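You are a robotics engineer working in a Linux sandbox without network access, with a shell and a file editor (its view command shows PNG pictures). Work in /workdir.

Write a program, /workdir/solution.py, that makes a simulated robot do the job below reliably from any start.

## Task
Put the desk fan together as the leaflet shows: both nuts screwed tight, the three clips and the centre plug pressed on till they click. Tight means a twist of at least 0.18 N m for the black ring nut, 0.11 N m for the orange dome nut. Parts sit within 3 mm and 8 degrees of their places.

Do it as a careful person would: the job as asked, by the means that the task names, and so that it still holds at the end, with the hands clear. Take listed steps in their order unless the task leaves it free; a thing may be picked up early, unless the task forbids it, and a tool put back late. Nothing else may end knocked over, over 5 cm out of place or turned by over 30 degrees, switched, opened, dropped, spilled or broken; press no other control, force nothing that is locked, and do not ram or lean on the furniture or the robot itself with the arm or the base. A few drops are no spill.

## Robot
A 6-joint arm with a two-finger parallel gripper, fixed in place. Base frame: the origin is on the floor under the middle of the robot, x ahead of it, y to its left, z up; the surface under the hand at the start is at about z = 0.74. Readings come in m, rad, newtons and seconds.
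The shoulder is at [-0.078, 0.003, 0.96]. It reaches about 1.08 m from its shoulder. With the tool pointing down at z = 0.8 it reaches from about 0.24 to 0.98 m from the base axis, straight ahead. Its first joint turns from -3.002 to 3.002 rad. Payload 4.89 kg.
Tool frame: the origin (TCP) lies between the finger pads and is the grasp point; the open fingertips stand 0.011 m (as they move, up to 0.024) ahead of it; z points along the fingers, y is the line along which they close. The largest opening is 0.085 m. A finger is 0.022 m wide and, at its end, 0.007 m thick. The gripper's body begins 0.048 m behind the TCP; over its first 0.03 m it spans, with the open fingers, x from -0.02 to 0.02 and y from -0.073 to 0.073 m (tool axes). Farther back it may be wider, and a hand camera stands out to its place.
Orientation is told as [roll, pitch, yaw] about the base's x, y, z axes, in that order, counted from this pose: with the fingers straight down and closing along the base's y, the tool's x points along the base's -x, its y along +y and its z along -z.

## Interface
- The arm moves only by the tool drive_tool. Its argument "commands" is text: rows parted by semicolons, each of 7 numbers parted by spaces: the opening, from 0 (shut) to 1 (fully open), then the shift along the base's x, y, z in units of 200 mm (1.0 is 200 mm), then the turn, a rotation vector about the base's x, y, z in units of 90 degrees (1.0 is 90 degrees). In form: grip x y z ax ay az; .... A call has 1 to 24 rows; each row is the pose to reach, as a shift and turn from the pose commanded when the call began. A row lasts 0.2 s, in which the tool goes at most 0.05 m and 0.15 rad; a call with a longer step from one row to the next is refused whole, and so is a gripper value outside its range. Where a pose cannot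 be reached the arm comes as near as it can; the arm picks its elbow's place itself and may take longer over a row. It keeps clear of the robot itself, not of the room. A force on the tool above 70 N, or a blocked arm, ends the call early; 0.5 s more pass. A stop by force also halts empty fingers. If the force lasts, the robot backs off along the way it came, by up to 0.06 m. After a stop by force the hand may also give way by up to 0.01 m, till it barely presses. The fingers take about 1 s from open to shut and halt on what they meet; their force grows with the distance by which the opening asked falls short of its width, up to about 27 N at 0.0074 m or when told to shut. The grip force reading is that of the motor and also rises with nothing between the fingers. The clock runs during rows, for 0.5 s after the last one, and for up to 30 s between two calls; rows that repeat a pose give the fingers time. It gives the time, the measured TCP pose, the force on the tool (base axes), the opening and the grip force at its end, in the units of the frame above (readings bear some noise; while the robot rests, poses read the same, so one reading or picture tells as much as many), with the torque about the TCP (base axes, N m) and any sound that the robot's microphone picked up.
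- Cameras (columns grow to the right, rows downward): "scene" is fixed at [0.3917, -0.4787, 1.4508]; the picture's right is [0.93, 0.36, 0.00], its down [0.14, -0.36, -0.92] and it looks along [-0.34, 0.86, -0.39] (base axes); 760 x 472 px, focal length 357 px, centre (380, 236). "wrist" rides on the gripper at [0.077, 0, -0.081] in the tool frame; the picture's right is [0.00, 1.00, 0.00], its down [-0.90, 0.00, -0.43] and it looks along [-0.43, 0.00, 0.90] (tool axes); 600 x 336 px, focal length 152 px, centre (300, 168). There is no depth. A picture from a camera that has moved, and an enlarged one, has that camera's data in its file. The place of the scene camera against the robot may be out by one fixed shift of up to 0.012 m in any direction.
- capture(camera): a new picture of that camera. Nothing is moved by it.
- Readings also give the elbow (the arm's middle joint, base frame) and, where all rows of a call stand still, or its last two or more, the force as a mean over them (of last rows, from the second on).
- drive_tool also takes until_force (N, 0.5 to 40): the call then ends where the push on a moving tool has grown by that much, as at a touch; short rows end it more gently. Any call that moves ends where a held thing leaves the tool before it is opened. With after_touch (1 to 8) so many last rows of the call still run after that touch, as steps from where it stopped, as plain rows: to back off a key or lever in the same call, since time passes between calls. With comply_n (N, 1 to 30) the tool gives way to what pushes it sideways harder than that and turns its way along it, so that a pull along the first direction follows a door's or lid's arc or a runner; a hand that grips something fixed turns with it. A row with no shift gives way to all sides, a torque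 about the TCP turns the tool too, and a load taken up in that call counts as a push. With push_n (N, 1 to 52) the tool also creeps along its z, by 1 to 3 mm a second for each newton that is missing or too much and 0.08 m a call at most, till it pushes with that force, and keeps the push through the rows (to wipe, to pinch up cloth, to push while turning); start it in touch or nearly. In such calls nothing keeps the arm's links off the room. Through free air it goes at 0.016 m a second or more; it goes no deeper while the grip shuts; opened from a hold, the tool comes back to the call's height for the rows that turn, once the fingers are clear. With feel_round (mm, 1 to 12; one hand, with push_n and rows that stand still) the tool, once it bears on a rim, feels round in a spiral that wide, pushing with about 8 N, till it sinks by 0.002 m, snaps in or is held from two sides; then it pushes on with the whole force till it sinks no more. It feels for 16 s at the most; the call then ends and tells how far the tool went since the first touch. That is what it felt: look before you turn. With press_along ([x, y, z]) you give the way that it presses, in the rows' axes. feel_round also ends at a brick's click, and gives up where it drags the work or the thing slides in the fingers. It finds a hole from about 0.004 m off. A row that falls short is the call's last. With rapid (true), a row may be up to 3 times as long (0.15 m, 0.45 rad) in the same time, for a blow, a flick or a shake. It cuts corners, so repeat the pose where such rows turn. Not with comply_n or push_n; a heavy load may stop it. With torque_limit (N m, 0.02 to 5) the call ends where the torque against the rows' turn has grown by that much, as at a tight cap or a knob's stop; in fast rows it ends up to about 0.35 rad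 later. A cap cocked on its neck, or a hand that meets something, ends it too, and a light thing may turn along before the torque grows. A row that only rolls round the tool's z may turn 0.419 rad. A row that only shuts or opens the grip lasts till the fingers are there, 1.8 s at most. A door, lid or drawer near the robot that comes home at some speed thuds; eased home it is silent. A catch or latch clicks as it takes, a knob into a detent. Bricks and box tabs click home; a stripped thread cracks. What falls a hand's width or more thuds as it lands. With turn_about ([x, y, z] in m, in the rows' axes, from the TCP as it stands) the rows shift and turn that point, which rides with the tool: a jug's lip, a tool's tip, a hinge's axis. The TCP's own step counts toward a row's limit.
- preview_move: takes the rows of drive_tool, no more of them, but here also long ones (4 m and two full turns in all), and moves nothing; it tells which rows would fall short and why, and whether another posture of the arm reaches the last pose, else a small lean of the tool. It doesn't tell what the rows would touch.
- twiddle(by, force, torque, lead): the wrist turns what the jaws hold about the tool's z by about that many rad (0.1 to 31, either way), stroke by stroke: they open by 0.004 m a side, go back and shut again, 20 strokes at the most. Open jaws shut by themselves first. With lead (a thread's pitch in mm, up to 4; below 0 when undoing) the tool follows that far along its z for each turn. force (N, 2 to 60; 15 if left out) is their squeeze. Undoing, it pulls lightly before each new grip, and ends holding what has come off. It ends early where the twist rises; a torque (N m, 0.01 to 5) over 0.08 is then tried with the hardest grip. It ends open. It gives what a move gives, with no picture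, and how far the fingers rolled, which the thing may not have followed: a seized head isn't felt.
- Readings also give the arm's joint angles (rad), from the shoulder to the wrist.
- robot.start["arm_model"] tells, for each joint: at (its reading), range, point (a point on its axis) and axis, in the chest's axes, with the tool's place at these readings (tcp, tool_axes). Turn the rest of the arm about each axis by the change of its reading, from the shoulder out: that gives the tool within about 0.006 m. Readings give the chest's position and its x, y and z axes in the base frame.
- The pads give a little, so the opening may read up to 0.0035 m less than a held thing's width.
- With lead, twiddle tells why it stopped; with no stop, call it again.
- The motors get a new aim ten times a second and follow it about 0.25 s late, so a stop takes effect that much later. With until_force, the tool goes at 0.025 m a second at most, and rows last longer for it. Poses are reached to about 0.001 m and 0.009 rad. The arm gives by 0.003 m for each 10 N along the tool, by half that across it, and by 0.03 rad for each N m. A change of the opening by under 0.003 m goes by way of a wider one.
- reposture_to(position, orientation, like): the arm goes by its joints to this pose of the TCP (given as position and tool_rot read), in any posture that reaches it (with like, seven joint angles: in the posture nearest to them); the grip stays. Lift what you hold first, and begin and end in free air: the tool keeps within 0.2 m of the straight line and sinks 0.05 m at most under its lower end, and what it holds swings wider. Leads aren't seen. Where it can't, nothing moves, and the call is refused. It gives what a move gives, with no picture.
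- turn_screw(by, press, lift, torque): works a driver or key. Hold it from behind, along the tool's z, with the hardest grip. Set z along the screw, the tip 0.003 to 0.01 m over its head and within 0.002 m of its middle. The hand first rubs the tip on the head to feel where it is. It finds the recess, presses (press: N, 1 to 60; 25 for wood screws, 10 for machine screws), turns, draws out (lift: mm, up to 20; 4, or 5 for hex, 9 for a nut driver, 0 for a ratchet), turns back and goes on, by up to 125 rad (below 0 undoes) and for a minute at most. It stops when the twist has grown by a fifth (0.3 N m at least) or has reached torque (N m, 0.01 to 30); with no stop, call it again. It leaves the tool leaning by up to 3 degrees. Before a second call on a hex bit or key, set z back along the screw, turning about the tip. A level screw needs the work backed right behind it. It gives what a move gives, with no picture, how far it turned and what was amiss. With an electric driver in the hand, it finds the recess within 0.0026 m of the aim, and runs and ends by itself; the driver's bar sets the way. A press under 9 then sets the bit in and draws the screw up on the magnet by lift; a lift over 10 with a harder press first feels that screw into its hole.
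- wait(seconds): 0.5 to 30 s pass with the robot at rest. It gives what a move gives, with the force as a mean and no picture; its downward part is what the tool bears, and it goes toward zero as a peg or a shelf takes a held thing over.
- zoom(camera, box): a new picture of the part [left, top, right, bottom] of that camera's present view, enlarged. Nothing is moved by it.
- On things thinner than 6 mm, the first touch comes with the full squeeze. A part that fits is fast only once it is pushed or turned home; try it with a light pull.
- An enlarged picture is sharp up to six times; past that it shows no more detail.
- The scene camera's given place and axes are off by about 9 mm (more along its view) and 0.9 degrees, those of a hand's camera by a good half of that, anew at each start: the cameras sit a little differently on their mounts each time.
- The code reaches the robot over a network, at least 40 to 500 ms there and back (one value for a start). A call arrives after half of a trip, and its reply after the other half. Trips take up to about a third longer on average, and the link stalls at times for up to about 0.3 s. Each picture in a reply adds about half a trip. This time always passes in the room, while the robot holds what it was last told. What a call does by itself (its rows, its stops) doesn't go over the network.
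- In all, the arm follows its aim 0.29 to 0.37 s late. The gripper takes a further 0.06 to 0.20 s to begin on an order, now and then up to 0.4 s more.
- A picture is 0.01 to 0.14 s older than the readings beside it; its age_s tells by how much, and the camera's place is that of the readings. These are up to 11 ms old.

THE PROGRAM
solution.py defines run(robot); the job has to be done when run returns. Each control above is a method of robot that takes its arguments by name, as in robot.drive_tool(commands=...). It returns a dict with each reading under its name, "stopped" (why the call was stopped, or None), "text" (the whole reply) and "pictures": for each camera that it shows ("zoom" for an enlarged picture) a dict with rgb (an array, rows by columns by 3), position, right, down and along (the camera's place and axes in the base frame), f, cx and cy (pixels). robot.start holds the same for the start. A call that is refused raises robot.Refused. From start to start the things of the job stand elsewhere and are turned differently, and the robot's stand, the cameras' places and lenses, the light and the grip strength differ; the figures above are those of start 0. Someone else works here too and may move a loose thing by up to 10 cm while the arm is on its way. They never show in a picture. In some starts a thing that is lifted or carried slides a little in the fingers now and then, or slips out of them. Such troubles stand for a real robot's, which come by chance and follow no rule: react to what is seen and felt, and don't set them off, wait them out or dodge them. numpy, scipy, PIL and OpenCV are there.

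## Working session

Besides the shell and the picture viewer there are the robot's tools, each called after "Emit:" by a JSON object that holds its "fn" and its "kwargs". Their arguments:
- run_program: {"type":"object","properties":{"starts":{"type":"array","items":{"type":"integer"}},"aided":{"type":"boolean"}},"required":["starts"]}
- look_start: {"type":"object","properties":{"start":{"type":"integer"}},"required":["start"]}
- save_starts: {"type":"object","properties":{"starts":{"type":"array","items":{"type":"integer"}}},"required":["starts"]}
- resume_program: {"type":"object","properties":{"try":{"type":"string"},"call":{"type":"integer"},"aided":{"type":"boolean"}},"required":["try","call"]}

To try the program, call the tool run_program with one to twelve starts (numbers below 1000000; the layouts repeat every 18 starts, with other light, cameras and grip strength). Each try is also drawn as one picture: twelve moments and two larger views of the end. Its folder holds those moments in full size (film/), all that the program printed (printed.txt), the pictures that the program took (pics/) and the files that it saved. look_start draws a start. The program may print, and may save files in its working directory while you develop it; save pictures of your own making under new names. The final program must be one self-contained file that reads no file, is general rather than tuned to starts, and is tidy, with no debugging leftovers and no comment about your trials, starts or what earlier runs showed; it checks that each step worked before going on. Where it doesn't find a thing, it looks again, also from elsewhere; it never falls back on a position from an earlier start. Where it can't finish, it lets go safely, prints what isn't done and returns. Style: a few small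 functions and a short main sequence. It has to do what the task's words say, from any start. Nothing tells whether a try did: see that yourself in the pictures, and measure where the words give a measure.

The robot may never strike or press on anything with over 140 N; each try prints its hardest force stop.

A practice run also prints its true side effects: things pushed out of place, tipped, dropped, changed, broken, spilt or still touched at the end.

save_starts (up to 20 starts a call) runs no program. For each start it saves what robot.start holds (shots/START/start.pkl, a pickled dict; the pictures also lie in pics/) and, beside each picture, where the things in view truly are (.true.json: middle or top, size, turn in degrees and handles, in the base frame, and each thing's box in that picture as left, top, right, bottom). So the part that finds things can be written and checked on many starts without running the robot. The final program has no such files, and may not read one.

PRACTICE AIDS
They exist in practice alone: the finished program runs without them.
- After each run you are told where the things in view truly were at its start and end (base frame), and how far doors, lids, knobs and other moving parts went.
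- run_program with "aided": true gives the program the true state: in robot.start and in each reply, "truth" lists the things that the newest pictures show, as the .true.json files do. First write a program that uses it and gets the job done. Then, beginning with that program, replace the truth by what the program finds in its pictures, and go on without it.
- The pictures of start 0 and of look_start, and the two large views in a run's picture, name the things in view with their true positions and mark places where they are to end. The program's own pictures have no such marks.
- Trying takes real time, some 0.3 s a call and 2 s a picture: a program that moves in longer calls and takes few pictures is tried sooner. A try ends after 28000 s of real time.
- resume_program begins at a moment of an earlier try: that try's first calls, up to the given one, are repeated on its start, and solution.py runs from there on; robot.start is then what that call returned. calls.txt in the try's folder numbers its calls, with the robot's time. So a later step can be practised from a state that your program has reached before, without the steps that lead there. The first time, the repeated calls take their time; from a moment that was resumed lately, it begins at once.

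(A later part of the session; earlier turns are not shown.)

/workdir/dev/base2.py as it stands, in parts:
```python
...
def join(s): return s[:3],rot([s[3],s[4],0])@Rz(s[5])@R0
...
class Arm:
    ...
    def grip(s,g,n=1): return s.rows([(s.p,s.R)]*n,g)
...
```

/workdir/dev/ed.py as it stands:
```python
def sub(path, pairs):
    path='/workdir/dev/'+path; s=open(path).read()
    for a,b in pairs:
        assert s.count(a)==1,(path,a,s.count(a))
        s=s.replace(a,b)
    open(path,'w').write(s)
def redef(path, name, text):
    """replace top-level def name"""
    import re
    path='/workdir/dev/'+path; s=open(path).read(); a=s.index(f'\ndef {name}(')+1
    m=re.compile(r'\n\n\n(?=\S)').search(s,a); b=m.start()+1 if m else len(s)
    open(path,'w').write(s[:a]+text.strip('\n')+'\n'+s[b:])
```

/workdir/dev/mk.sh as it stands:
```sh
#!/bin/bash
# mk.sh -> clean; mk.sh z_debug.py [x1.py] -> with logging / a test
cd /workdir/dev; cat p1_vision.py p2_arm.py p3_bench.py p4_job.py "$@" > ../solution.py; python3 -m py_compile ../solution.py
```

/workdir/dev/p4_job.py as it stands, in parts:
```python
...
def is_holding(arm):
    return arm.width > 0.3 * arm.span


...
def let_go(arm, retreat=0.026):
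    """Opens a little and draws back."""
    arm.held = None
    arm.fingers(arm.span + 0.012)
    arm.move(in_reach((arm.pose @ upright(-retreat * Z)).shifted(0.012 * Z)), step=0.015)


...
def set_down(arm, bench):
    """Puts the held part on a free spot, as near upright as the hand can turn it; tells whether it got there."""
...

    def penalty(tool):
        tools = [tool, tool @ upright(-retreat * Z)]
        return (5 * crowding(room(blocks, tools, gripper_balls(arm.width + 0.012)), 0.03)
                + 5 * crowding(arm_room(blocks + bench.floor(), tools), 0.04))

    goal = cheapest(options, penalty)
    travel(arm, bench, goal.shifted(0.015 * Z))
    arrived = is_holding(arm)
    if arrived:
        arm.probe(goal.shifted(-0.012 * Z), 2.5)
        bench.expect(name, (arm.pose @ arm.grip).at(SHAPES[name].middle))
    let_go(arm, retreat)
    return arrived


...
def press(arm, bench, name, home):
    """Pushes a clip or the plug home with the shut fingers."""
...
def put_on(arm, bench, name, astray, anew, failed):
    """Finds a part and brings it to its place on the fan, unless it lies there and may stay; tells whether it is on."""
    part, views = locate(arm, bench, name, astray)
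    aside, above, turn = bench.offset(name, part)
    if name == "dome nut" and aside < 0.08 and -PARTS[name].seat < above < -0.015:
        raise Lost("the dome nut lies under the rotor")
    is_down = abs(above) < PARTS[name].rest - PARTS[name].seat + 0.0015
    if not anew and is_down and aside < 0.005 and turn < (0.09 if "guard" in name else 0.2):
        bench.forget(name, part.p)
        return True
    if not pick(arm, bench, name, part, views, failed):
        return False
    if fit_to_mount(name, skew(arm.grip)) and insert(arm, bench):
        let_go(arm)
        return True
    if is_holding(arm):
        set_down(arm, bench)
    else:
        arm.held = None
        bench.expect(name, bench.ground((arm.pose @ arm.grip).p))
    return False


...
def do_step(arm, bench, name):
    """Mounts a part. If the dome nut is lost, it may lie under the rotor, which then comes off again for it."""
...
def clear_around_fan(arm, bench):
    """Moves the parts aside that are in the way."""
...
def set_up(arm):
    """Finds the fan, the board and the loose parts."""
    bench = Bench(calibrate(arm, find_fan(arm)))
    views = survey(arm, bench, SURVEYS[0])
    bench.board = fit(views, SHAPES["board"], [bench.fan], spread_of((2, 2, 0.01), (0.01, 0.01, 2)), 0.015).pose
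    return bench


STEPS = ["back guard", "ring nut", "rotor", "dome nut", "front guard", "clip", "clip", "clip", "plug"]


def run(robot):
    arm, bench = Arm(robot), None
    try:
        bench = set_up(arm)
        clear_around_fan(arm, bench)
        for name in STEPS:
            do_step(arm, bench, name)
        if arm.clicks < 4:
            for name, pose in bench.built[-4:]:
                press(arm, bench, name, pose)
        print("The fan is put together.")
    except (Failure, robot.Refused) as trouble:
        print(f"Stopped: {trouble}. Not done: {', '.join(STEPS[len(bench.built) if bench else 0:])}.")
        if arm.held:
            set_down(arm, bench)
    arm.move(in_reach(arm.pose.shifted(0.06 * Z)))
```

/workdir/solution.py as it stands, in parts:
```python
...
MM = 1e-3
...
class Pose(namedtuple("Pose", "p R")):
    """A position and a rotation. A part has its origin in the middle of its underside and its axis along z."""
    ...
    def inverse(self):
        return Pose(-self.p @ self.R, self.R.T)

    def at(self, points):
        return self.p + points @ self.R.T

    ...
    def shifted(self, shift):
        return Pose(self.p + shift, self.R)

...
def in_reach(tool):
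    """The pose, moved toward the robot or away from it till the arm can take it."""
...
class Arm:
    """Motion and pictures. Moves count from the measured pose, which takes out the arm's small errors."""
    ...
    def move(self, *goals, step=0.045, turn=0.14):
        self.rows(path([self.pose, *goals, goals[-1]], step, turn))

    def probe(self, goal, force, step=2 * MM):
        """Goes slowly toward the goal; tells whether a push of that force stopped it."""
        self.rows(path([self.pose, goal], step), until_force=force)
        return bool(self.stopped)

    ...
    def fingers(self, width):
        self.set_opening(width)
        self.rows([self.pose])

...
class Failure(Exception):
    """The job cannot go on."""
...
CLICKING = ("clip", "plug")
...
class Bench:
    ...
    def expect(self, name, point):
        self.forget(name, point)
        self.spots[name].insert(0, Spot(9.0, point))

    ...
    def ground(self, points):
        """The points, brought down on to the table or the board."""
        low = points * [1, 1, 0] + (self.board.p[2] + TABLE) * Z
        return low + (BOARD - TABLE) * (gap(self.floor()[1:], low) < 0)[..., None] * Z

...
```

```bash
cd /workdir && sed -n 292,420p dev/p4_job.py; cat dev/z_debug.py
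```

```text
def rim_grasps(part):
    """Grasps on a guard's rim, between its tabs; on an overturned guard they lean so as to turn it over."""
    height, leans = (PARTS["back guard"].waist, (0, 0.2, -0.2)) if part.axis[2] > 0 else (6 * MM, [np.pi - CAMERA_DOWN])
    for way, side, lean in product(rad([45, 75, 165, 195, 285, 315]), (1, -1), leans):
        place = part @ upright(0.0839 * heading(way) + height * Z, way + side * np.pi / 2)
        yield 3 * abs(lean), place @ Pose(0 * Z, rot(lean * Y) @ DOWN) @ upright((BITE - fingertip(RIM)) * Z)


def hub_grasps(part):
    """Grasps on the short end of an overturned rotor's hub, between the blades, leaning so as to turn it over."""
    for way in rad(np.arange(6, 360, 72)):
        place = part @ upright(0 * Z, way) @ Pose(0 * Z, rot((np.pi - CAMERA_DOWN) * Y) @ DOWN)
        yield 0, place @ upright([-3 * MM, 0, 4.5 * MM - fingertip(PARTS["rotor"].width)])


def waist_grasps(name, part):
    """Grasps across a round part. One that leans far from its axis means setting it down and taking it anew."""
    spec, level = PARTS[name], unit(np.cross(Z, part.axis + 1e-6 * X))
    part = Pose(part.at(spec.waist * Z), np.array([np.cross(level, part.axis), level, part.axis]).T)
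    for lean in rad([0, 8, -8, 16, -16, 24, -24, 35, 48, 60, 70, 78, 90, -90, 105, -105, 120, 135, 152, 165, 180]):
        direct = fit_to_mount(name, lean)
        cost = 2 * abs(lean) if direct else 2.5 + 4 * max(lean - CAMERA_UP - 0.3, 0) + 6 * (lean < -CAMERA_DOWN)
        liked = 3 if name == "clip" or not direct else 0
        for roll in rad(np.arange(0, 360, 10)):
            place = part @ Pose(0 * Z, rot(roll * Z) @ rot(lean * Y) @ DOWN)
            slant, uneven = between(-place.axis, Z), abs(place.R[2, 1])
            if slant < CAMERA_UP + 0.05 and uneven < 0.4:
                for aside in (liked, 6.5, -3.5, -6.5):
                    for bite, extra in ((BITE, 0), (1.5 * MM, 0.7)):
                        yield (cost + slant ** 2 + uneven + extra + 0.15 * abs(aside - liked),
                               place @ upright([aside * MM, 0, bite - fingertip(spec.width)]))


def before(grasp):
    """Where the hand waits before a grasp."""
    return grasp @ upright(-(0.028 + 0.06 * between(-grasp.axis, Z) ** 2) * Z)


def plan_grasp(bench, name, part, failed):
    """The best grasp that has room and is unlike those that failed, the opening to go in with, and the part's width."""
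    blocks, overturned = bench.fixed() + bench.loose(name, part.p), name in HUBS and part.axis[2] < 0
    if name == "back guard" or name == "front guard" and overturned:
        grasps, width = rim_grasps(part), RIM
    else:
        grasps, width = hub_grasps(part) if overturned else waist_grasps(name, part), PARTS[name].width
    options = [(cost + 0.15 * abs(posture(tool)[1]) + extra, (tool, width + play, width)) for cost, tool in grasps
               if reachable(tool) for play, extra in ((0.012, 0), (0.007, 0.3))]

    def penalty(option):
        tool, balls = option[0], np.r_[gripper_balls(option[1]), gripper_balls(width)[:16]]
        way_in = [in_reach(before(tool).shifted(rise * Z)) for rise in (0, 0.04, 0.08)]
        likeness = [np.linalg.norm(rotvec(tool.R @ old.R.T)) for old in failed if np.linalg.norm(old.p - tool.p) < 0.03]
        return (6 * crowding(room(blocks, [tool], balls), 0.009) + 6 * crowding(room(blocks, way_in, balls), 0.006)
                + 3 * crowding(room(bench.floor(), [tool], balls), 0.003)
                + 6 * crowding(arm_room(blocks + bench.floor(), [tool] + way_in), 0.02)
                + sum(6 * crowding(angle, 0.8) for angle in likeness))

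    return cheapest(options, penalty)


def is_holding(arm):
    return arm.width > 0.3 * arm.span


def check_grip(arm, fresh=False):
    """Measures how the part sits in the fingers now; tells whether it is still there.

    One picture tells little of a small part's distance, so it counts as unmoved unless the picture says otherwise.
    """
    name, shape = arm.held, SHAPES[arm.held]
    if abs(arm.width - arm.span) > min(0.005, 0.7 * arm.span):
        return False
    view = look_at(arm, name, (arm.pose @ arm.grip).at(shape.middle), 0.022)
    guess, axes = view.tool @ arm.grip, view.tool.R
    if arm.span > RIM:
        guess = guess.shifted(-arm.grip.at(PARTS[name].waist * Z)[1] * axes[:, 1])
    slides = [guess.shifted(axes @ [x, 0, z] * MM) for x in (0, -5, 5) for z in (0, -5, 5)]
    if shape.symmetry:
        turns = [0.1 * Z, -0.1 * Z] + [angle * axes[:, 1] for angle in rad(np.arange(-90, 91, 10))]
        slides += [guess.turned(rot(turn), view.tool.at(0.018 * Z)) for turn in turns]
        found = fit_part([view], name, slides, spread_of(8, 8), 0.006)
    else:
        swivel = 10 if shape.radius > shape.height else 0.3
        found = fit([view], shape, slides, spread_of((5, 0.2, 5), (0.5, swivel, 1), axes), 0.003)
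        unmoved = spread_of((0.3 if fresh else 0.03, 0.2, 0.01), (0.5, 0.15, 1), axes)
        steady = fit([view], shape, [guess], unmoved, 0.001)
        found = steady if steady.score > min(0.5, 0.8 * found.score) else found
    if found.score > 0.3:
        arm.grip = view.tool.inverse() @ found.pose
    return found.score > 0.3


def let_go(arm, retreat=0.026):
    """Opens a little and draws back."""
    arm.held = None
    arm.fingers(arm.span + 0.012)
    arm.move(in_reach((arm.pose @ upright(-retreat * Z)).shifted(0.012 * Z)), step=0.015)


def lift(arm, bench):
    """Lifts the held part, off the fan straight up; tells whether it came. A large part must miss the guard's tabs."""
    offset = (arm.pose @ arm.grip).p - bench.fan.p
    on_fan, outward = offset[2] > -0.03, offset * [1, 1, 0]
    if arm.probe(arm.pose.shifted((0.004 + on_fan * max(bench.top() - offset[2], 0)) * Z), 3):
        return False
    goal = before(arm.pose)
    if bench.built and arm.held in HUBS and not on_fan:
        goal = goal.shifted(np.clip(0.13 + SHAPES[arm.held].radius - np.linalg.norm(outward), 0, 0.07) * unit(outward))
    arm.move(in_reach(goal), step=0.01)
    return is_holding(arm)


def pick(arm, bench, name, part, views, failed):
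    """Takes a part that was found in these pictures; tells whether it is in the fingers."""
    shape, waist = SHAPES[name], PARTS[name].waist * Z
    grasp, opening, arm.span = plan_grasp(bench, name, part, failed)
    arm.set_opening(opening)
    travel(arm, bench, in_reach(before(grasp)))
    start = arm.pose
    found = fit(views + [look_at(arm, name, part.at(shape.middle))], shape, [part], spread_of(2, 3), 0.002)
    if found.score < 0.25:
        return False
    grasp = grasp.shifted(found.pose.at(waist) - part.at(waist))
    if not arm.probe(grasp, 3, 3 * MM):
        arm.settle(grasp, fingertip(opening) * Z[None], 1.1 * MM)
    arm.held, arm.grip = name, arm.pose.inverse() @ levelled(name, found.pose)
    if np.linalg.norm(arm.pose.p - grasp.p) < 0.003:

# ---------------------------------------------------------------- debugging (dev only)
import pickle, time, functools, traceback
np.set_printoptions(precision=1, suppress=True, linewidth=200)
DBG = dict(n=0, arm=None, log=open('log.txt', 'w', buffering=1), depth=0, t=0)
def show(pose): return f'p{(pose.p*1e3).round(1)} tilt{np.degrees(rotvec(swing(Z,pose.axis)))[:2].round(1)} yaw{np.degrees(pose.yaw):.1f}'
def showt(tool): c=coordinates(tool); return f'p{(c[:3]*1e3).round(1)} lean{np.degrees(c[3:5]).round(0)} yaw{np.degrees(c[5]):.0f}'
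def log(*a): print(f"{DBG['t']:5.0f}", ' '*DBG['depth'], *a, file=DBG['log'])
def brief(x):
    if isinstance(x, Fit): return f'{x.score:.2f} {show(x.pose)}'
    if isinstance(x, Pose): return show(x)
    if isinstance(x, (tuple, list)): return '(' + ', '.join(b for b in map(brief, x) if b) + ')'
    if isinstance(x, np.ndarray): return str((x*1e3).round(0)) if x.size < 7 else ''
    if isinstance(x, (str, bool, int, float, np.bool_)): return str(x)[:20]
    return ''
def traced(name):
    f = globals()[name]
    def g(*a, **k):
        log('>', name, *[b for b in map(brief, a) if b and b != '()'][:2]); DBG['depth'] += 1
        try: r = f(*a, **k)
        finally: DBG['depth'] -= 1
        if name == 'plan_grasp': log('<', name, showt(r[0]), r[1], 'skew %.0f' % np.degrees(skew(r[0].inverse() @ a[2])))
        elif name == 'check_grip': log('<', name, r, 'w', a[0].width, (a[0].grip.p*1e3), 'skew %.1f' % np.degrees(skew(a[0].grip)))
        elif brief(r): log('<', name, brief(r))
        return r
    globals()[name] = g
for _n in 'find_fan calibrate survey seen_by_hub seen_by_colour put_aside locate put_on plan_grasp check_grip let_go pick set_down line_up insert screw press confirm mount clear_around_fan'.split():
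    if _n in globals(): traced(_n)
_fit = fit
def fit(views, shape, guesses, spread, reach):
    t = time.process_time(); r = _fit(views, shape, guesses, spread, reach)
    name = next(k for k, v in SHAPES.items() if v is shape)
    log('fit', name, [v.id for v in views], brief(r), np.array([score(v, shape, r.pose) for v in views])*100 if len(views) > 1 else '', '%.1fs' % (time.process_time()-t))
    with open('fits.pkl', 'ab') as f: pickle.dump((name, [v.id for v in views], [tuple(g) for g in guesses], spread, reach, r.score, tuple(r.pose)), f)
    return r
_look = Arm.look
def look(self, point=None, size=None):
    v = _look(self, point, size); DBG['n'] += 1; v.id = DBG['n']
    d = np.linalg.norm(v.tool.at(.03*Z) - self.pose.at(.03*Z))
    if d > .001: log('moved', v.id, '%.1f' % (d*1e3))
    with open('views.pkl', 'ab') as f: pickle.dump((v.id, point is None, self.mount, 0, self.width, tuple(v.given), v.f), f)
    return v
Arm.look = look
_note = Arm.note
def note(self, reply):
    _note(self, reply); DBG['t'] = reply['t']; DBG['arm'] = self
    known = ('t:','position','tool_rot','wrist_force','torque:','gripper_width','grasp_force','joint','elbow','chest','mean force')
    extra = [l[:130] for l in self.text.split('\n') if l and not l.startswith(known)]
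    if extra and reply['t'] > 0: log('!', showt(self.pose), 'w', self.width, ' / '.join(extra).replace('the force on the tool changed by as much as was asked; the commanded pose now lies on the row\'s line, as far alon', 'FORCE'))
Arm.note = note
_update = Bench.update
def update(self, view):
    _update(self, view); DBG['bench'] = self
    log('spots', view.id, *[f"{n[:5]}:" + ','.join('%.1f(%d %d)' % (s.strength, *(s.p[:2]*1e3)) for s in self.spots[n][:self.wanted(n)+(n=='dome nut')]) for n in PARTS if self.wanted(n)])
Bench.update = update
_run = run
def run(robot):
    try: (globals().get('test') or _run)(robot)
    except Exception: log(traceback.format_exc()); print('CRASH', traceback.format_exc()[-600:])
    log('mount', DBG['arm'].mount*1e3)
```

```bash
cd /workdir && dev/mk.sh && wc -l solution.py && awk 'length>120{print FILENAME": "FNR": "length}' solution.py; python3 - <<'E'
import ast,re,collections
src=open('/workdir/solution.py').read()
t=ast.parse(src)
names=collections.Counter(n.id for n in ast.walk(t) if isinstance(n,ast.Name) and isinstance(n.ctx,ast.Load))
attrs=collections.Counter(n.attr for n in ast.walk(t) if isinstance(n,ast.Attribute) and isinstance(n.ctx,ast.Load))
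for n in ast.walk(t):
    if isinstance(n,(ast.FunctionDef,ast.ClassDef)):
        if not names[n.name] and not attrs[n.name] and not n.name.startswith('__'): print('unused def',n.name)
        if isinstance(n,ast.FunctionDef):
            loads={m.id for m in ast.walk(n) if isinstance(m,ast.Name) and isinstance(m.ctx,ast.Load)}
            stores={m.id for m in ast.walk(n) if isinstance(m,ast.Name) and isinstance(m.ctx,ast.Store)}|{a.arg for a in n.args.args}
            for s in stores-loads-{'_','self'}: print('unused local',n.name,s)
            if n.end_lineno-n.lineno>32: print('long',n.name,n.end_lineno-n.lineno)
for n in t.body:
    if isinstance(n,ast.Assign):
        for m in ast.walk(n.targets[0]):
            if isinstance(m,ast.Name) and not names[m.id]: print('unused const',m.id)
    if isinstance(n,(ast.Import,ast.ImportFrom)):
        for a in n.names:
            if not names[a.asname or a.name]: print('unused import',a.name)
print([l for l in src.splitlines() if re.search(r'print\(|open\(|pickle|truth|start\b.*\d',l)])
E
```

```text
1550 solution.py
unused def run
['    arm.move(start, step=0.015)', '        print("The fan is put together.")', '        print(f"Stopped: {trouble}. Not done: {\', \'.join(STEPS[len(bench.built) if bench else 0:])}.")']
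```

```bash
cd /workdir && cp dev/p4_job.py dev/p4_job_027.py && python3 - <<'E'
exec(open('dev/ed.py').read())
src=open('/workdir/dev/p4_job.py').read()
i=src.index('STEPS = ["back guard"')
new='''STEPS = ["back guard", "ring nut", "rotor", "dome nut", "front guard", "clip", "clip", "clip", "plug"]


def check_clicks(arm, bench):
    """Presses the clips and the plug once more, as long as a click is missing."""
    parts = [(name, pose) for name, pose in bench.built if name in CLICKING]
    for name, pose in parts:
        if arm.clicks < len(parts):
            press(arm, bench, name, pose)
    if arm.clicks < len(parts):
        raise Failure("not every click was heard")


def give_up(arm, bench, trouble):
    """Tells what is not done, and lays a held part on a free spot, or else on whatever is under it."""
    undone = STEPS[len(bench.built) if bench else 0:] or ["pressing home"]
    print(f"Stopped: {trouble}. Not done: {', '.join(undone)}.")
    try:
        if arm.held:
            set_down(arm, bench)
    except (Failure, arm.robot.Refused):
        arm.probe(Pose(bench.ground(arm.pose.p), arm.pose.R), 2.5, 5 * MM)
        let_go(arm)


def run(robot):
    arm, bench = Arm(robot), None
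    try:
        bench = set_up(arm)
        clear_around_fan(arm, bench)
        for name in STEPS:
            do_step(arm, bench, name)
        check_clicks(arm, bench)
        print("The fan is put together.")
    except (Failure, robot.Refused) as trouble:
        give_up(arm, bench, trouble)
    arm.move(in_reach(arm.pose.shifted(0.06 * Z)))
'''
open('/workdir/dev/p4_job.py','w').write(src[:i]+new)
E
dev/mk.sh && tail -45 solution.py && awk 'length>120' solution.py; ls runs/027_start148; head -20 runs/027_start148/calls.txt; grep -n -i -E "left the tool|thud|snap|pop" runs/027_start148/calls.txt | head; for r in runs/027_*; do echo $r $(grep -c "heard.*snap" $r/log.txt) $(grep -c "heard.*pop" $r/log.txt); done
```

```text
def set_up(arm):
    """Finds the fan, the board and the loose parts."""
    bench = Bench(calibrate(arm, find_fan(arm)))
    views = survey(arm, bench, SURVEYS[0])
    bench.board = fit(views, SHAPES["board"], [bench.fan], spread_of((2, 2, 0.01), (0.01, 0.01, 2)), 0.015).pose
    return bench


STEPS = ["back guard", "ring nut", "rotor", "dome nut", "front guard", "clip", "clip", "clip", "plug"]


def check_clicks(arm, bench):
    """Presses the clips and the plug once more, as long as a click is missing."""
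    parts = [(name, pose) for name, pose in bench.built if name in CLICKING]
    for name, pose in parts:
        if arm.clicks < len(parts):
            press(arm, bench, name, pose)
    if arm.clicks < len(parts):
        raise Failure("not every click was heard")


def give_up(arm, bench, trouble):
    """Tells what is not done, and lays a held part on a free spot, or else on whatever is under it."""
    undone = STEPS[len(bench.built) if bench else 0:] or ["pressing home"]
    print(f"Stopped: {trouble}. Not done: {', '.join(undone)}.")
    try:
        if arm.held:
            set_down(arm, bench)
    except (Failure, arm.robot.Refused):
        arm.probe(Pose(bench.ground(arm.pose.p), arm.pose.R), 2.5, 5 * MM)
        let_go(arm)


def run(robot):
    arm, bench = Arm(robot), None
    try:
        bench = set_up(arm)
        clear_around_fan(arm, bench)
        for name in STEPS:
            do_step(arm, bench, name)
        check_clicks(arm, bench)
        print("The fan is put together.")
    except (Failure, robot.Refused) as trouble:
        give_up(arm, bench, trouble)
    arm.move(in_reach(arm.pose.shifted(0.06 * Z)))
calls.txt
film
film.png
fits.pkl
log.txt
pics
printed.txt
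solution.py
views.pkl
1 3.0 s drive_tool
2 3.1 s capture
3 6.0 s drive_tool
4 6.1 s capture
5 6.3 s zoom
6 6.5 s zoom
7 8.4 s drive_tool
8 8.5 s zoom
9 13.2 s drive_tool
10 13.3 s zoom
11 17.6 s drive_tool
12 17.7 s zoom
13 21.9 s drive_tool
14 22.0 s zoom
15 25.3 s drive_tool
16 25.4 s zoom
17 29.3 s drive_tool
18 29.4 s zoom
19 32.1 s drive_tool
20 32.2 s zoom
runs/027_start147 4 0
runs/027_start148 4 0
runs/027_start150 4 0
runs/027_start152 4 0
runs/027_start153 4 0
runs/027_start155 4 0
runs/027_start156 4 0
runs/027_start159 4 0
runs/027_start161 4 0
runs/027_start163 4 0
runs/027_start164 4 0
runs/027_start172 4 0
```

Emit:
{"fn": "run_program", "kwargs": {"starts": [180,181,182,183,184,185,186,187,188,189,190,191]}}

```text
start 180: the program ran to its end; ended at 1091 s after 447 calls; force stops 0; side effects: none; picture: runs/028_start180/film.png
truly, at the start (base frame, m): back guard middle [0.038, 0.662, 0.779], turned 20.0 degrees; blue rotor middle [-0.176, 0.542, 0.765], turned -165.0 degrees; front guard middle [0.475, 0.646, 0.774], turned 91.0 degrees; black ring nut middle [0.167, 0.483, 0.759], turned -120.0 degrees; orange dome nut middle [0.497, 0.417, 0.748], turned 96.0 degrees; teal centre plug middle [0.52, 0.493, 0.763], turned -108.0 degrees; fan body middle [0.25, 0.635, 0.812], turned 0.0 degrees; fan kit board middle [0.25, 0.62, 0.772], turned 0.0 degrees
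truly, at the end (base frame, m): back guard middle [0.251, 0.574, 0.841], turned 0.0 degrees; blue rotor middle [0.249, 0.581, 0.851], turned 157.0 degrees; front guard middle [0.259, 0.587, 0.876], turned 120.0 degrees; black ring nut middle [0.252, 0.584, 0.824], turned -116.0 degrees; teal stud clip middle [0.334, 0.632, 0.866], turned 49.0 degrees; teal stud clip middle [0.252, 0.486, 0.866], turned 140.0 degrees; teal stud clip middle [0.167, 0.631, 0.866], turned -121.0 degrees; teal centre plug middle [0.251, 0.582, 0.899], turned -91.0 degrees; fan body middle [0.251, 0.634, 0.812], turned 1.0 degrees; fan kit board middle [0.25, 0.62, 0.772], turned 0.0 degrees; fan leaflet middle [0.25, 0.897, 0.873], turned 0.0 degrees
The fan is put together.

start 181: the program ran to its end; ended at 895 s after 400 calls; force stops 0; side effects: none; picture: runs/028_start181/film.png
truly, at the start (base frame, m): back guard middle [0.47, 0.638, 0.779], turned -40.0 degrees; blue rotor middle [0.23, 0.53, 0.76], turned -156.0 degrees; front guard middle [0.76, 0.317, 0.774], turned -60.0 degrees; black ring nut middle [0.322, 0.427, 0.747], turned 171.0 degrees; orange dome nut middle [0.687, 0.112, 0.76], turned 165.0 degrees; teal stud clip middle [0.548, 0.302, 0.76], turned 143.0 degrees; teal centre plug middle [0.566, 0.18, 0.751], turned 143.0 degrees
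truly, at the end (base frame, m): back guard middle [0.548, 0.405, 0.841], turned -45.0 degrees; blue rotor middle [0.554, 0.408, 0.851], turned -170.0 degrees; front guard middle [0.549, 0.405, 0.876], turned -45.0 degrees; black ring nut middle [0.555, 0.412, 0.824], turned 104.0 degrees; teal stud clip middle [0.486, 0.344, 0.866], turned 116.0 degrees; teal stud clip middle [0.53, 0.505, 0.866], turned 149.0 degrees; teal stud clip middle [0.648, 0.386, 0.866], turned -46.0 degrees; teal centre plug middle [0.555, 0.411, 0.899], turned 159.0 degrees; fan body middle [0.59, 0.447, 0.812], turned -45.0 degrees; fan kit board middle [0.58, 0.438, 0.772], turned -45.0 degrees; fan leaflet middle [0.775, 0.634, 0.873], turned -45.0 degrees
The fan is put together.

start 182: the program ran to its end; ended at 1135 s after 501 calls; force stops 0; side effects: none; picture: runs/028_start182/film.png
truly, at the start (base frame, m): back guard middle [0.188, 0.612, 0.779], turned 20.0 degrees; blue rotor middle [0.119, 0.378, 0.757], turned 159.0 degrees; front guard middle [0.568, 0.622, 0.774], turned -90.0 degrees; black ring nut middle [0.254, 0.368, 0.747], turned -22.0 degrees; orange dome nut middle [0.832, 0.482, 0.76], turned -91.0 degrees; teal stud clip middle [0.618, 0.369, 0.748], turned 46.0 degrees; teal stud clip middle [0.791, 0.422, 0.76], turned 147.0 degrees; teal centre plug middle [0.808, 0.59, 0.763], turned 78.0 degrees; fan body middle [0.4, 0.585, 0.812], turned 0.0 degrees; fan kit board middle [0.4, 0.57, 0.772], turned 0.0 degrees
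truly, at the end (base frame, m): back guard middle [0.4, 0.524, 0.841], turned 0.0 degrees; blue rotor middle [0.396, 0.531, 0.851], turned 145.0 degrees; front guard middle [0.393, 0.537, 0.876], turned -120.0 degrees; black ring nut middle [0.399, 0.533, 0.824], turned -2.0 degrees; teal stud clip middle [0.399, 0.437, 0.866], turned 45.0 degrees; teal stud clip middle [0.484, 0.581, 0.866], turned -122.0 degrees; teal stud clip middle [0.316, 0.582, 0.866], turned 99.0 degrees; teal centre plug middle [0.4, 0.533, 0.9], turned 96.0 degrees; fan body middle [0.399, 0.583, 0.812], turned 0.0 degrees; fan kit board middle [0.4, 0.57, 0.772], turned 0.0 degrees; fan leaflet middle [0.4, 0.847, 0.873], turned 0.0 degrees
The fan is put together.

start 183: the program ran to its end; ended at 779 s after 373 calls; force stops 0; side effects: none; picture: runs/028_start183/film.png
truly, at the start (base frame, m): back guard middle [0.53, 0.476, 0.779], turned -25.0 degrees; blue rotor middle [0.28, 0.415, 0.759], turned -50.0 degrees; front guard middle [0.863, 0.157, 0.774], turned 140.0 degrees; black ring nut middle [0.518, 0.163, 0.747], turned 51.0 degrees; orange dome nut middle [0.822, -0.055, 0.76], turned 123.0 degrees; teal stud clip middle [0.629, 0.122, 0.76], turned -49.0 degrees; teal stud clip middle [0.785, -0.023, 0.76], turned 64.0 degrees; teal stud clip middle [0.709, 0.182, 0.76], turned -106.0 degrees; teal centre plug middle [0.694, -0.016, 0.751], turned 108.0 degrees; fan body middle [0.661, 0.308, 0.812], turned -45.0 degrees; fan kit board middle [0.651, 0.297, 0.772], turned -45.0 degrees
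truly, at the end (base frame, m): back guard middle [0.619, 0.265, 0.841], turned -45.0 degrees; blue rotor middle [0.628, 0.271, 0.851], turned -75.0 degrees; front guard middle [0.623, 0.279, 0.876], turned -165.0 degrees; black ring nut middle [0.625, 0.271, 0.824], turned 40.0 degrees; teal stud clip middle [0.6, 0.364, 0.866], turned -174.0 degrees; teal stud clip middle [0.718, 0.246, 0.866], turned -116.0 degrees; teal stud clip middle [0.556, 0.203, 0.866], turned -62.0 degrees; teal centre plug middle [0.625, 0.271, 0.899], turned 99.0 degrees; fan body middle [0.66, 0.306, 0.812], turned -45.0 degrees; fan kit board middle [0.651, 0.297, 0.772], turned -45.0 degrees; fan leaflet middle [0.846, 0.493, 0.873], turned -45.0 degrees
The fan is put together.

start 184: the program ran to its end; ended at 882 s after 428 calls; force stops 0; side effects: none; picture: runs/028_start184/film.png
truly, at the start (base frame, m): back guard middle [0.188, 0.662, 0.779], turned 20.0 degrees; blue rotor middle [-0.001, 0.45, 0.763], turned -89.0 degrees; front guard middle [0.613, 0.661, 0.774], turned -15.0 degrees; black ring nut middle [0.305, 0.415, 0.747], turned 22.0 degrees; orange dome nut middle [0.564, 0.423, 0.748], turned 71.0 degrees; teal stud clip middle [0.485, 0.43, 0.748], turned -43.0 degrees; teal stud clip middle [0.68, 0.435, 0.748], turned -33.0 degrees; teal stud clip middle [0.72, 0.407, 0.747], turned -159.0 degrees; teal centre plug middle [0.622, 0.437, 0.751], turned 170.0 degrees; fan body middle [0.4, 0.635, 0.812], turned 0.0 degrees; fan kit board middle [0.4, 0.62, 0.772], turned 0.0 degrees
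truly, at the end (base frame, m): back guard middle [0.4, 0.574, 0.841], turned -1.0 degrees; blue rotor middle [0.402, 0.58, 0.851], turned -134.0 degrees; front guard middle [0.4, 0.575, 0.876], turned -1.0 degrees; black ring nut middle [0.4, 0.583, 0.824], turned 9.0 degrees; teal stud clip middle [0.398, 0.487, 0.866], turned 12.0 degrees; teal stud clip middle [0.484, 0.629, 0.866], turned 146.0 degrees; teal stud clip middle [0.317, 0.633, 0.866], turned -123.0 degrees; teal centre plug middle [0.4, 0.583, 0.899], turned 158.0 degrees; fan body middle [0.401, 0.633, 0.812], turned -1.0 degrees; fan kit board middle [0.4, 0.62, 0.772], turned 0.0 degrees; fan leaflet middle [0.366, 0.899, 0.873], turned -1.0 degrees
The fan is put together.

start 185: the program ran to its end; ended at 790 s after 377 calls; force stops 0; side effects: none; picture: runs/028_start185/film.png
truly, at the start (base frame, m): back guard middle [0.544, 0.53, 0.779], turned -62.0 degrees; blue rotor middle [0.296, 0.449, 0.757], turned 143.0 degrees; front guard middle [0.814, 0.252, 0.774], turned 57.0 degrees; black ring nut middle [0.398, 0.66, 0.759], turned -60.0 degrees; orange dome nut middle [0.83, -0.011, 0.76], turned 178.0 degrees; teal stud clip middle [0.528, 0.33, 0.76], turned -86.0 degrees; teal centre plug middle [0.638, 0.123, 0.751], turned 107.0 degrees
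truly, at the end (base frame, m): back guard middle [0.618, 0.337, 0.841], turned -45.0 degrees; blue rotor middle [0.621, 0.343, 0.851], turned 118.0 degrees; front guard middle [0.633, 0.341, 0.876], turned 75.0 degrees; black ring nut middle [0.625, 0.343, 0.824], turned -95.0 degrees; teal stud clip middle [0.556, 0.275, 0.866], turned -60.0 degrees; teal stud clip middle [0.718, 0.317, 0.866], turned 57.0 degrees; teal stud clip middle [0.601, 0.436, 0.866], turned -76.0 degrees; teal centre plug middle [0.625, 0.343, 0.899], turned 96.0 degrees; fan body middle [0.66, 0.379, 0.812], turned -45.0 degrees; fan kit board middle [0.651, 0.368, 0.772], turned -45.0 degrees; fan leaflet middle [0.843, 0.57, 0.873], turned -44.0 degrees
The fan is put together.

start 186: the program ran to its end; ended at 761 s after 398 calls; force stops 0; side effects: none; picture: runs/028_start186/film.png
truly, at the start (base frame, m): back guard middle [0.088, 0.612, 0.779], turned 20.0 degrees; blue rotor middle [-0.054, 0.494, 0.765], turned 0.0 degrees; front guard middle [0.508, 0.611, 0.774], turned 112.0 degrees; black ring nut middle [0.324, 0.398, 0.755], turned 142.0 degrees; orange dome nut middle [0.224, 0.428, 0.76], turned -103.0 degrees; teal centre plug middle [0.725, 0.466, 0.763], turned 69.0 degrees; fan body middle [0.3, 0.585, 0.812], turned 0.0 degrees; fan kit board middle [0.3, 0.57, 0.772], turned 0.0 degrees; fan leaflet middle [0.278, 0.849, 0.873], turned -1.0 degrees
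truly, at the end (base frame, m): back guard middle [0.3, 0.524, 0.841], turned -1.0 degrees; blue rotor middle [0.303, 0.536, 0.851], turned -39.0 degrees; front guard middle [0.307, 0.537, 0.876], turned 119.0 degrees; black ring nut middle [0.3, 0.533, 0.824], turned 147.0 degrees; teal stud clip middle [0.385, 0.579, 0.866], turned -140.0 degrees; teal stud clip middle [0.217, 0.583, 0.866], turned -152.0 degrees; teal stud clip middle [0.297, 0.437, 0.866], turned -60.0 degrees; teal centre plug middle [0.3, 0.533, 0.899], turned 91.0 degrees; fan body middle [0.301, 0.583, 0.812], turned -1.0 degrees; fan kit board middle [0.3, 0.57, 0.772], turned 0.0 degrees; fan leaflet middle [0.278, 0.849, 0.873], turned -1.0 degrees
The fan is put together.

start 187: the program ran to its end; ended at 987 s after 414 calls; force stops 0; side effects: none; picture: runs/028_start187/film.png
truly, at the start (base frame, m): back guard middle [0.138, 0.612, 0.779], turned 20.0 degrees; blue rotor middle [-0.083, 0.541, 0.765], turned 162.0 degrees; front guard middle [0.563, 0.612, 0.774], turned -15.0 degrees; black ring nut middle [0.183, 0.366, 0.747], turned 45.0 degrees; orange dome nut middle [0.408, 0.44, 0.76], turned 131.0 degrees; teal stud clip middle [0.749, 0.624, 0.76], turned -19.0 degrees; teal stud clip middle [0.526, 0.392, 0.748], turned 130.0 degrees; teal stud clip middle [0.78, 0.447, 0.76], turned 166.0 degrees; teal centre plug middle [0.449, 0.374, 0.751], turned 116.0 degrees; fan body middle [0.35, 0.585, 0.812], turned 0.0 degrees; fan kit board middle [0.35, 0.57, 0.772], turned 0.0 degrees
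truly, at the end (base frame, m): back guard middle [0.349, 0.525, 0.841], turned 0.0 degrees; blue rotor middle [0.345, 0.532, 0.851], turned 126.0 degrees; front guard middle [0.349, 0.526, 0.876], turned 0.0 degrees; black ring nut middle [0.349, 0.533, 0.824], turned -21.0 degrees; teal stud clip middle [0.266, 0.582, 0.866], turned -82.0 degrees; teal stud clip middle [0.349, 0.437, 0.866], turned 149.0 degrees; teal stud clip middle [0.433, 0.582, 0.866], turned -8.0 degrees; teal centre plug middle [0.349, 0.534, 0.899], turned 134.0 degrees; fan body middle [0.349, 0.583, 0.812], turned 0.0 degrees; fan kit board middle [0.35, 0.57, 0.772], turned 0.0 degrees; fan leaflet middle [0.35, 0.847, 0.873], turned 0.0 degrees
The fan is put together.

start 188: the program ran to its end; ended at 906 s after 413 calls; force stops 0; side effects: none; picture: runs/028_start188/film.png
truly, at the start (base frame, m): back guard middle [0.088, 0.662, 0.779], turned 20.0 degrees; blue rotor middle [-0.116, 0.494, 0.765], turned -178.0 degrees; front guard middle [0.476, 0.663, 0.774], turned 177.0 degrees; black ring nut middle [0.072, 0.486, 0.759], turned 83.0 degrees; orange dome nut middle [0.336, 0.425, 0.749], turned -135.0 degrees; teal stud clip middle [0.659, 0.434, 0.748], turned -168.0 degrees; teal stud clip middle [0.625, 0.533, 0.76], turned -57.0 degrees; teal stud clip middle [0.78, 0.584, 0.748], turned -139.0 degrees; teal centre plug middle [0.689, 0.524, 0.763], turned 135.0 degrees; fan body middle [0.3, 0.635, 0.812], turned 0.0 degrees; fan kit board middle [0.3, 0.62, 0.772], turned 0.0 degrees
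truly, at the end (base frame, m): back guard middle [0.3, 0.576, 0.841], turned -1.0 degrees; blue rotor middle [0.297, 0.583, 0.851], turned 142.0 degrees; front guard middle [0.294, 0.59, 0.876], turned -121.0 degrees; black ring nut middle [0.301, 0.585, 0.824], turned 59.0 degrees; teal stud clip middle [0.298, 0.488, 0.866], turned -113.0 degrees; teal stud clip middle [0.218, 0.635, 0.866], turned -116.0 degrees; teal stud clip middle [0.385, 0.631, 0.866], turned 44.0 degrees; teal centre plug middle [0.301, 0.585, 0.899], turned 159.0 degrees; fan body middle [0.301, 0.635, 0.812], turned -1.0 degrees; fan kit board middle [0.3, 0.62, 0.772], turned 0.0 degrees; fan leaflet middle [0.3, 0.897, 0.873], turned 0.0 degrees
The fan is put together.

start 189: the program ran to its end; ended at 1037 s after 490 calls; force stops 0; side effects: none; picture: runs/028_start189/film.png
truly, at the start (base frame, m): back guard middle [0.238, 0.612, 0.779], turned 20.0 degrees; blue rotor middle [0.023, 0.426, 0.765], turned 12.0 degrees; front guard middle [0.69, 0.598, 0.774], turned 102.0 degrees; black ring nut middle [0.245, 0.44, 0.759], turned 43.0 degrees; orange dome nut middle [0.531, 0.705, 0.76], turned -166.0 degrees; teal stud clip middle [0.861, 0.583, 0.76], turned 168.0 degrees; teal stud clip middle [0.465, 0.443, 0.76], turned 106.0 degrees; teal stud clip middle [0.53, 0.517, 0.76], turned 152.0 degrees; teal centre plug middle [0.623, 0.416, 0.763], turned 141.0 degrees; fan body middle [0.45, 0.585, 0.812], turned 0.0 degrees; fan kit board middle [0.45, 0.57, 0.772], turned 0.0 degrees
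truly, at the end (base frame, m): back guard middle [0.448, 0.526, 0.841], turned -2.0 degrees; blue rotor middle [0.451, 0.538, 0.851], turned -21.0 degrees; front guard middle [0.456, 0.54, 0.876], turned 118.0 degrees; black ring nut middle [0.448, 0.535, 0.824], turned 26.0 degrees; teal stud clip middle [0.366, 0.586, 0.866], turned -34.0 degrees; teal stud clip middle [0.445, 0.439, 0.866], turned 170.0 degrees; teal stud clip middle [0.533, 0.581, 0.866], turned -29.0 degrees; teal centre plug middle [0.448, 0.536, 0.899], turned 153.0 degrees; fan body middle [0.45, 0.584, 0.812], turned -2.0 degrees; fan kit board middle [0.45, 0.57, 0.772], turned 0.0 degrees; fan leaflet middle [0.45, 0.847, 0.873], turned 0.0 degrees
The fan is put together.

start 190: the program ran to its end; ended at 1041 s after 471 calls; force stops 0; side effects: none; picture: runs/028_start190/film.png
truly, at the start (base frame, m): back guard middle [0.188, 0.662, 0.779], turned 20.0 degrees; blue rotor middle [0.046, 0.544, 0.765], turned 0.0 degrees; front guard middle [0.577, 0.665, 0.774], turned 80.0 degrees; black ring nut middle [0.504, 0.427, 0.747], turned 117.0 degrees; orange dome nut middle [0.346, 0.473, 0.76], turned -58.0 degrees; teal stud clip middle [0.386, 0.488, 0.76], turned -38.0 degrees; teal stud clip middle [0.429, 0.498, 0.76], turned -136.0 degrees; teal stud clip middle [0.701, 0.467, 0.76], turned -175.0 degrees; teal centre plug middle [0.799, 0.635, 0.763], turned -92.0 degrees
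truly, at the end (base frame, m): back guard middle [0.399, 0.578, 0.841], turned -2.0 degrees; blue rotor middle [0.402, 0.589, 0.851], turned -31.0 degrees; front guard middle [0.407, 0.591, 0.876], turned 118.0 degrees; black ring nut middle [0.399, 0.586, 0.824], turned 93.0 degrees; teal stud clip middle [0.484, 0.632, 0.866], turned 124.0 degrees; teal stud clip middle [0.396, 0.49, 0.866], turned -74.0 degrees; teal stud clip middle [0.317, 0.638, 0.866], turned 124.0 degrees; teal centre plug middle [0.399, 0.587, 0.899], turned -84.0 degrees; fan body middle [0.4, 0.636, 0.812], turned -2.0 degrees; fan kit board middle [0.4, 0.62, 0.772], turned 0.0 degrees; fan leaflet middle [0.4, 0.897, 0.873], turned 0.0 degrees
The fan is put together.

start 191: the program ran to its end; ended at 986 s after 417 calls; force stops 0; side effects: none; picture: runs/028_start191/film.png
truly, at the start (base frame, m): back guard middle [0.088, 0.612, 0.779], turned 20.0 degrees; blue rotor middle [-0.054, 0.494, 0.765], turned 0.0 degrees; front guard middle [0.486, 0.598, 0.774], turned -103.0 degrees; black ring nut middle [0.308, 0.423, 0.759], turned -51.0 degrees; orange dome nut middle [0.418, 0.373, 0.748], turned -103.0 degrees; teal stud clip middle [0.658, 0.382, 0.748], turned 132.0 degrees; teal stud clip middle [0.469, 0.461, 0.76], turned 105.0 degrees; teal stud clip middle [0.674, 0.435, 0.76], turned -86.0 degrees; teal centre plug middle [0.733, 0.452, 0.763], turned 8.0 degrees; fan body middle [0.3, 0.585, 0.812], turned 0.0 degrees; fan kit board middle [0.3, 0.57, 0.772], turned 0.0 degrees; fan leaflet middle [0.3, 0.847, 0.873], turned 0.0 degrees
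truly, at the end (base frame, m): back guard middle [0.299, 0.525, 0.841], turned -2.0 degrees; blue rotor middle [0.303, 0.536, 0.851], turned -36.0 degrees; front guard middle [0.292, 0.538, 0.876], turned -122.0 degrees; black ring nut middle [0.3, 0.533, 0.824], turned -30.0 degrees; teal stud clip middle [0.384, 0.579, 0.866], turned -38.0 degrees; teal stud clip middle [0.296, 0.437, 0.866], turned 157.0 degrees; teal stud clip middle [0.217, 0.584, 0.866], turned -138.0 degrees; teal centre plug middle [0.3, 0.533, 0.899], turned 41.0 degrees; fan body middle [0.301, 0.583, 0.812], turned -1.0 degrees; fan kit board middle [0.3, 0.57, 0.772], turned 0.0 degrees; fan leaflet middle [0.3, 0.847, 0.873], turned 0.0 degrees
The fan is put together.
```

View /workdir/runs/028_start182/film.png

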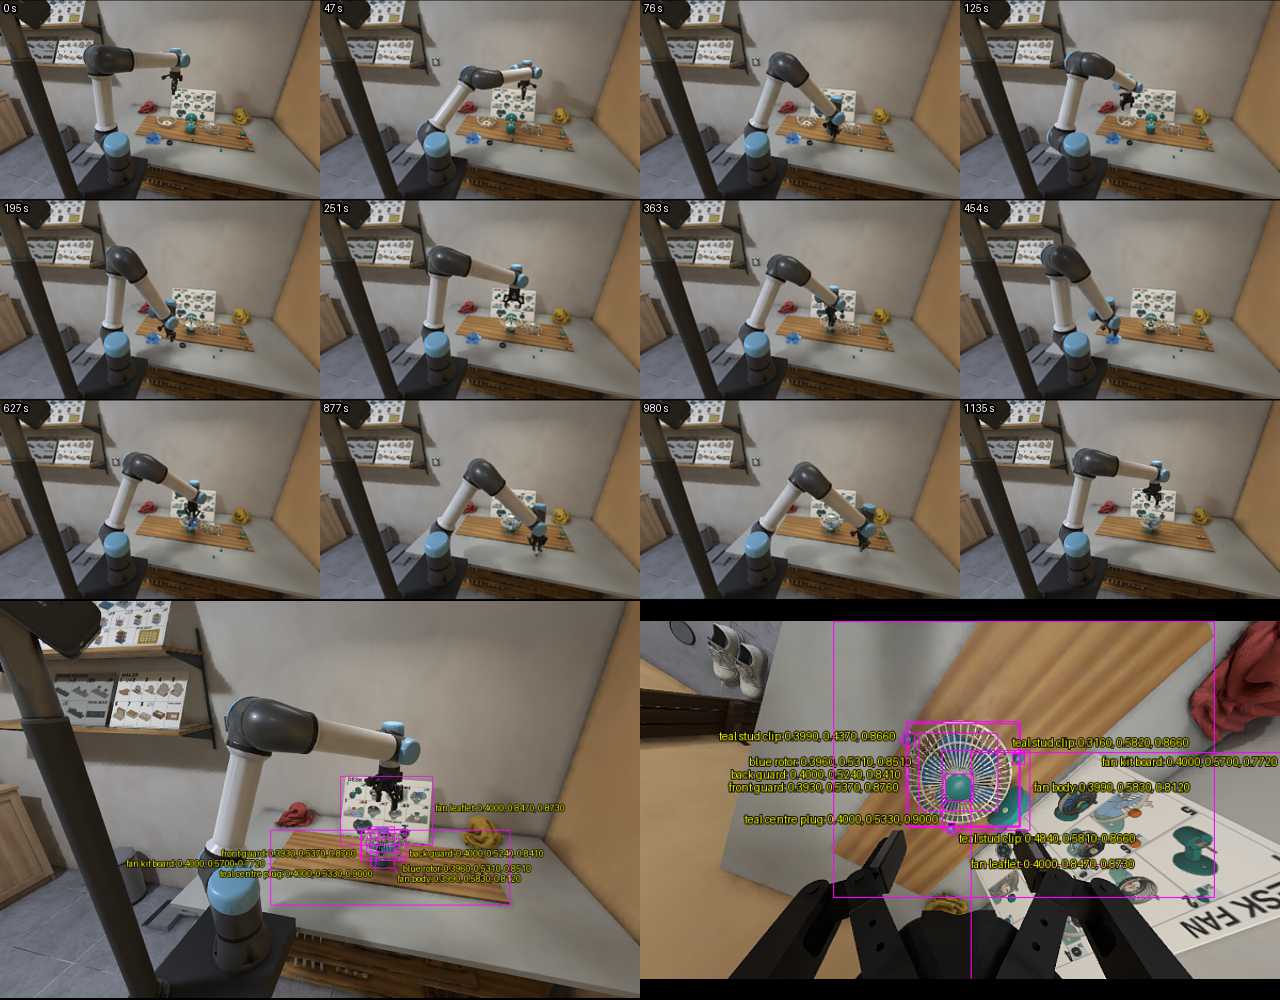

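```bash
cd /workdir && ls runs/028_start182 && ls runs/028_start182/pics | wc -l && ls runs/028_start182/pics | sed -n 20,30p && f=$(ls runs/028_start182/pics/*.json | sed -n 40p) && cat $f; awk '{print $4, $5, $6, $7}' runs/028_start182/calls.txt | sort | uniq -c; df -h /workdir | tail -1
```

```text
calls.txt
film
film.png
pics
printed.txt
solution.py
316
017_zoom.png
019_zoom.json
019_zoom.png
022_zoom.json
022_zoom.png
024_zoom.json
024_zoom.png
027_wrist.json
027_wrist.png
029_wrist.json
029_wrist.png
{"position": [0.3436, 0.4847, 1.0236], "right": [-0.6418, 0.7669, 0.0006], "down": [0.6912, 0.5781, 0.4336], "along": [0.3321, 0.2787, -0.9011], "f": 303.3, "cx": 297.9, "cy": 189.4, "age_s": 0.096}     33 capture   
    343 drive_tool   
      2 twiddle   
    123 zoom   
/dev/vda        252G  6.5G   75G   8% /
```

```bash
cd /workdir && cp solution.py dev/sol_028.py && cp dev/p4_job.py dev/p4_job_028.py && python3 - <<'E'
p='/workdir/dev/p4_job.py'
s=open(p).read()
def rep(a,b):
    global s
    assert s.count(a)==1,(a,s.count(a))
    s=s.replace(a,b)
rep('''def is_holding(arm):
    return arm.width > 0.3 * arm.span
''','''def is_holding(arm):
    return arm.width > 0.3 * arm.span


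def has_dropped(arm):
    """Whether the fingers have lost their part; if so it is told."""
    if not is_holding(arm):
        print(f"The {arm.held} slipped out of the fingers.")
    return not is_holding(arm)
''')
rep('''    if found.score > 0.3:
        arm.grip = view.tool.inverse() @ found.pose
    return found.score > 0.3
''','''    if found.score <= 0.3:
        return False
    former, arm.grip = arm.grip, view.tool.inverse() @ found.pose
    if not fresh and np.linalg.norm(arm.grip.at(shape.middle) - former.at(shape.middle)) > 0.003:
        print(f"The {name} shifted in the fingers.")
    return True
''')
rep('''    arm.move(in_reach(goal), step=0.01)
    return is_holding(arm)
''','''    arm.move(in_reach(goal), step=0.01)
    return not has_dropped(arm)
''')
rep('''    arrived = is_holding(arm)
''','''    arrived = not has_dropped(arm)
''')
rep('''    if is_holding(arm):
        set_down(arm, bench)
    else:
        arm.held = None
        bench.expect(name, bench.ground((arm.pose @ arm.grip).p))
    return False
''','''    if has_dropped(arm):
        arm.held = None
        bench.expect(name, bench.ground((arm.pose @ arm.grip).p))
    else:
        set_down(arm, bench)
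    return False
''')
open(p,'w').write(s)
E
dev/mk.sh && diff dev/sol_028.py solution.py; awk 'length>120' solution.py
```

```text
1171a1172,1178
> def has_dropped(arm):
>     """Whether the fingers have lost their part; if so it is told."""
>     if not is_holding(arm):
>         print(f"The {arm.held} slipped out of the fingers.")
>     return not is_holding(arm)
> 
> 
1195,1197c1202,1207
<     if found.score > 0.3:
<         arm.grip = view.tool.inverse() @ found.pose
<     return found.score > 0.3
---
>     if found.score <= 0.3:
>         return False
>     former, arm.grip = arm.grip, view.tool.inverse() @ found.pose
>     if not fresh and np.linalg.norm(arm.grip.at(shape.middle) - former.at(shape.middle)) > 0.003:
>         print(f"The {name} shifted in the fingers.")
>     return True
1217c1227
<     return is_holding(arm)
---
>     return not has_dropped(arm)
1284c1294
<     arrived = is_holding(arm)
---
>     arrived = not has_dropped(arm)
1454,1456c1464
<     if is_holding(arm):
<         set_down(arm, bench)
<     else:
---
>     if has_dropped(arm):
1458a1467,1468
>     else:
>         set_down(arm, bench)
```

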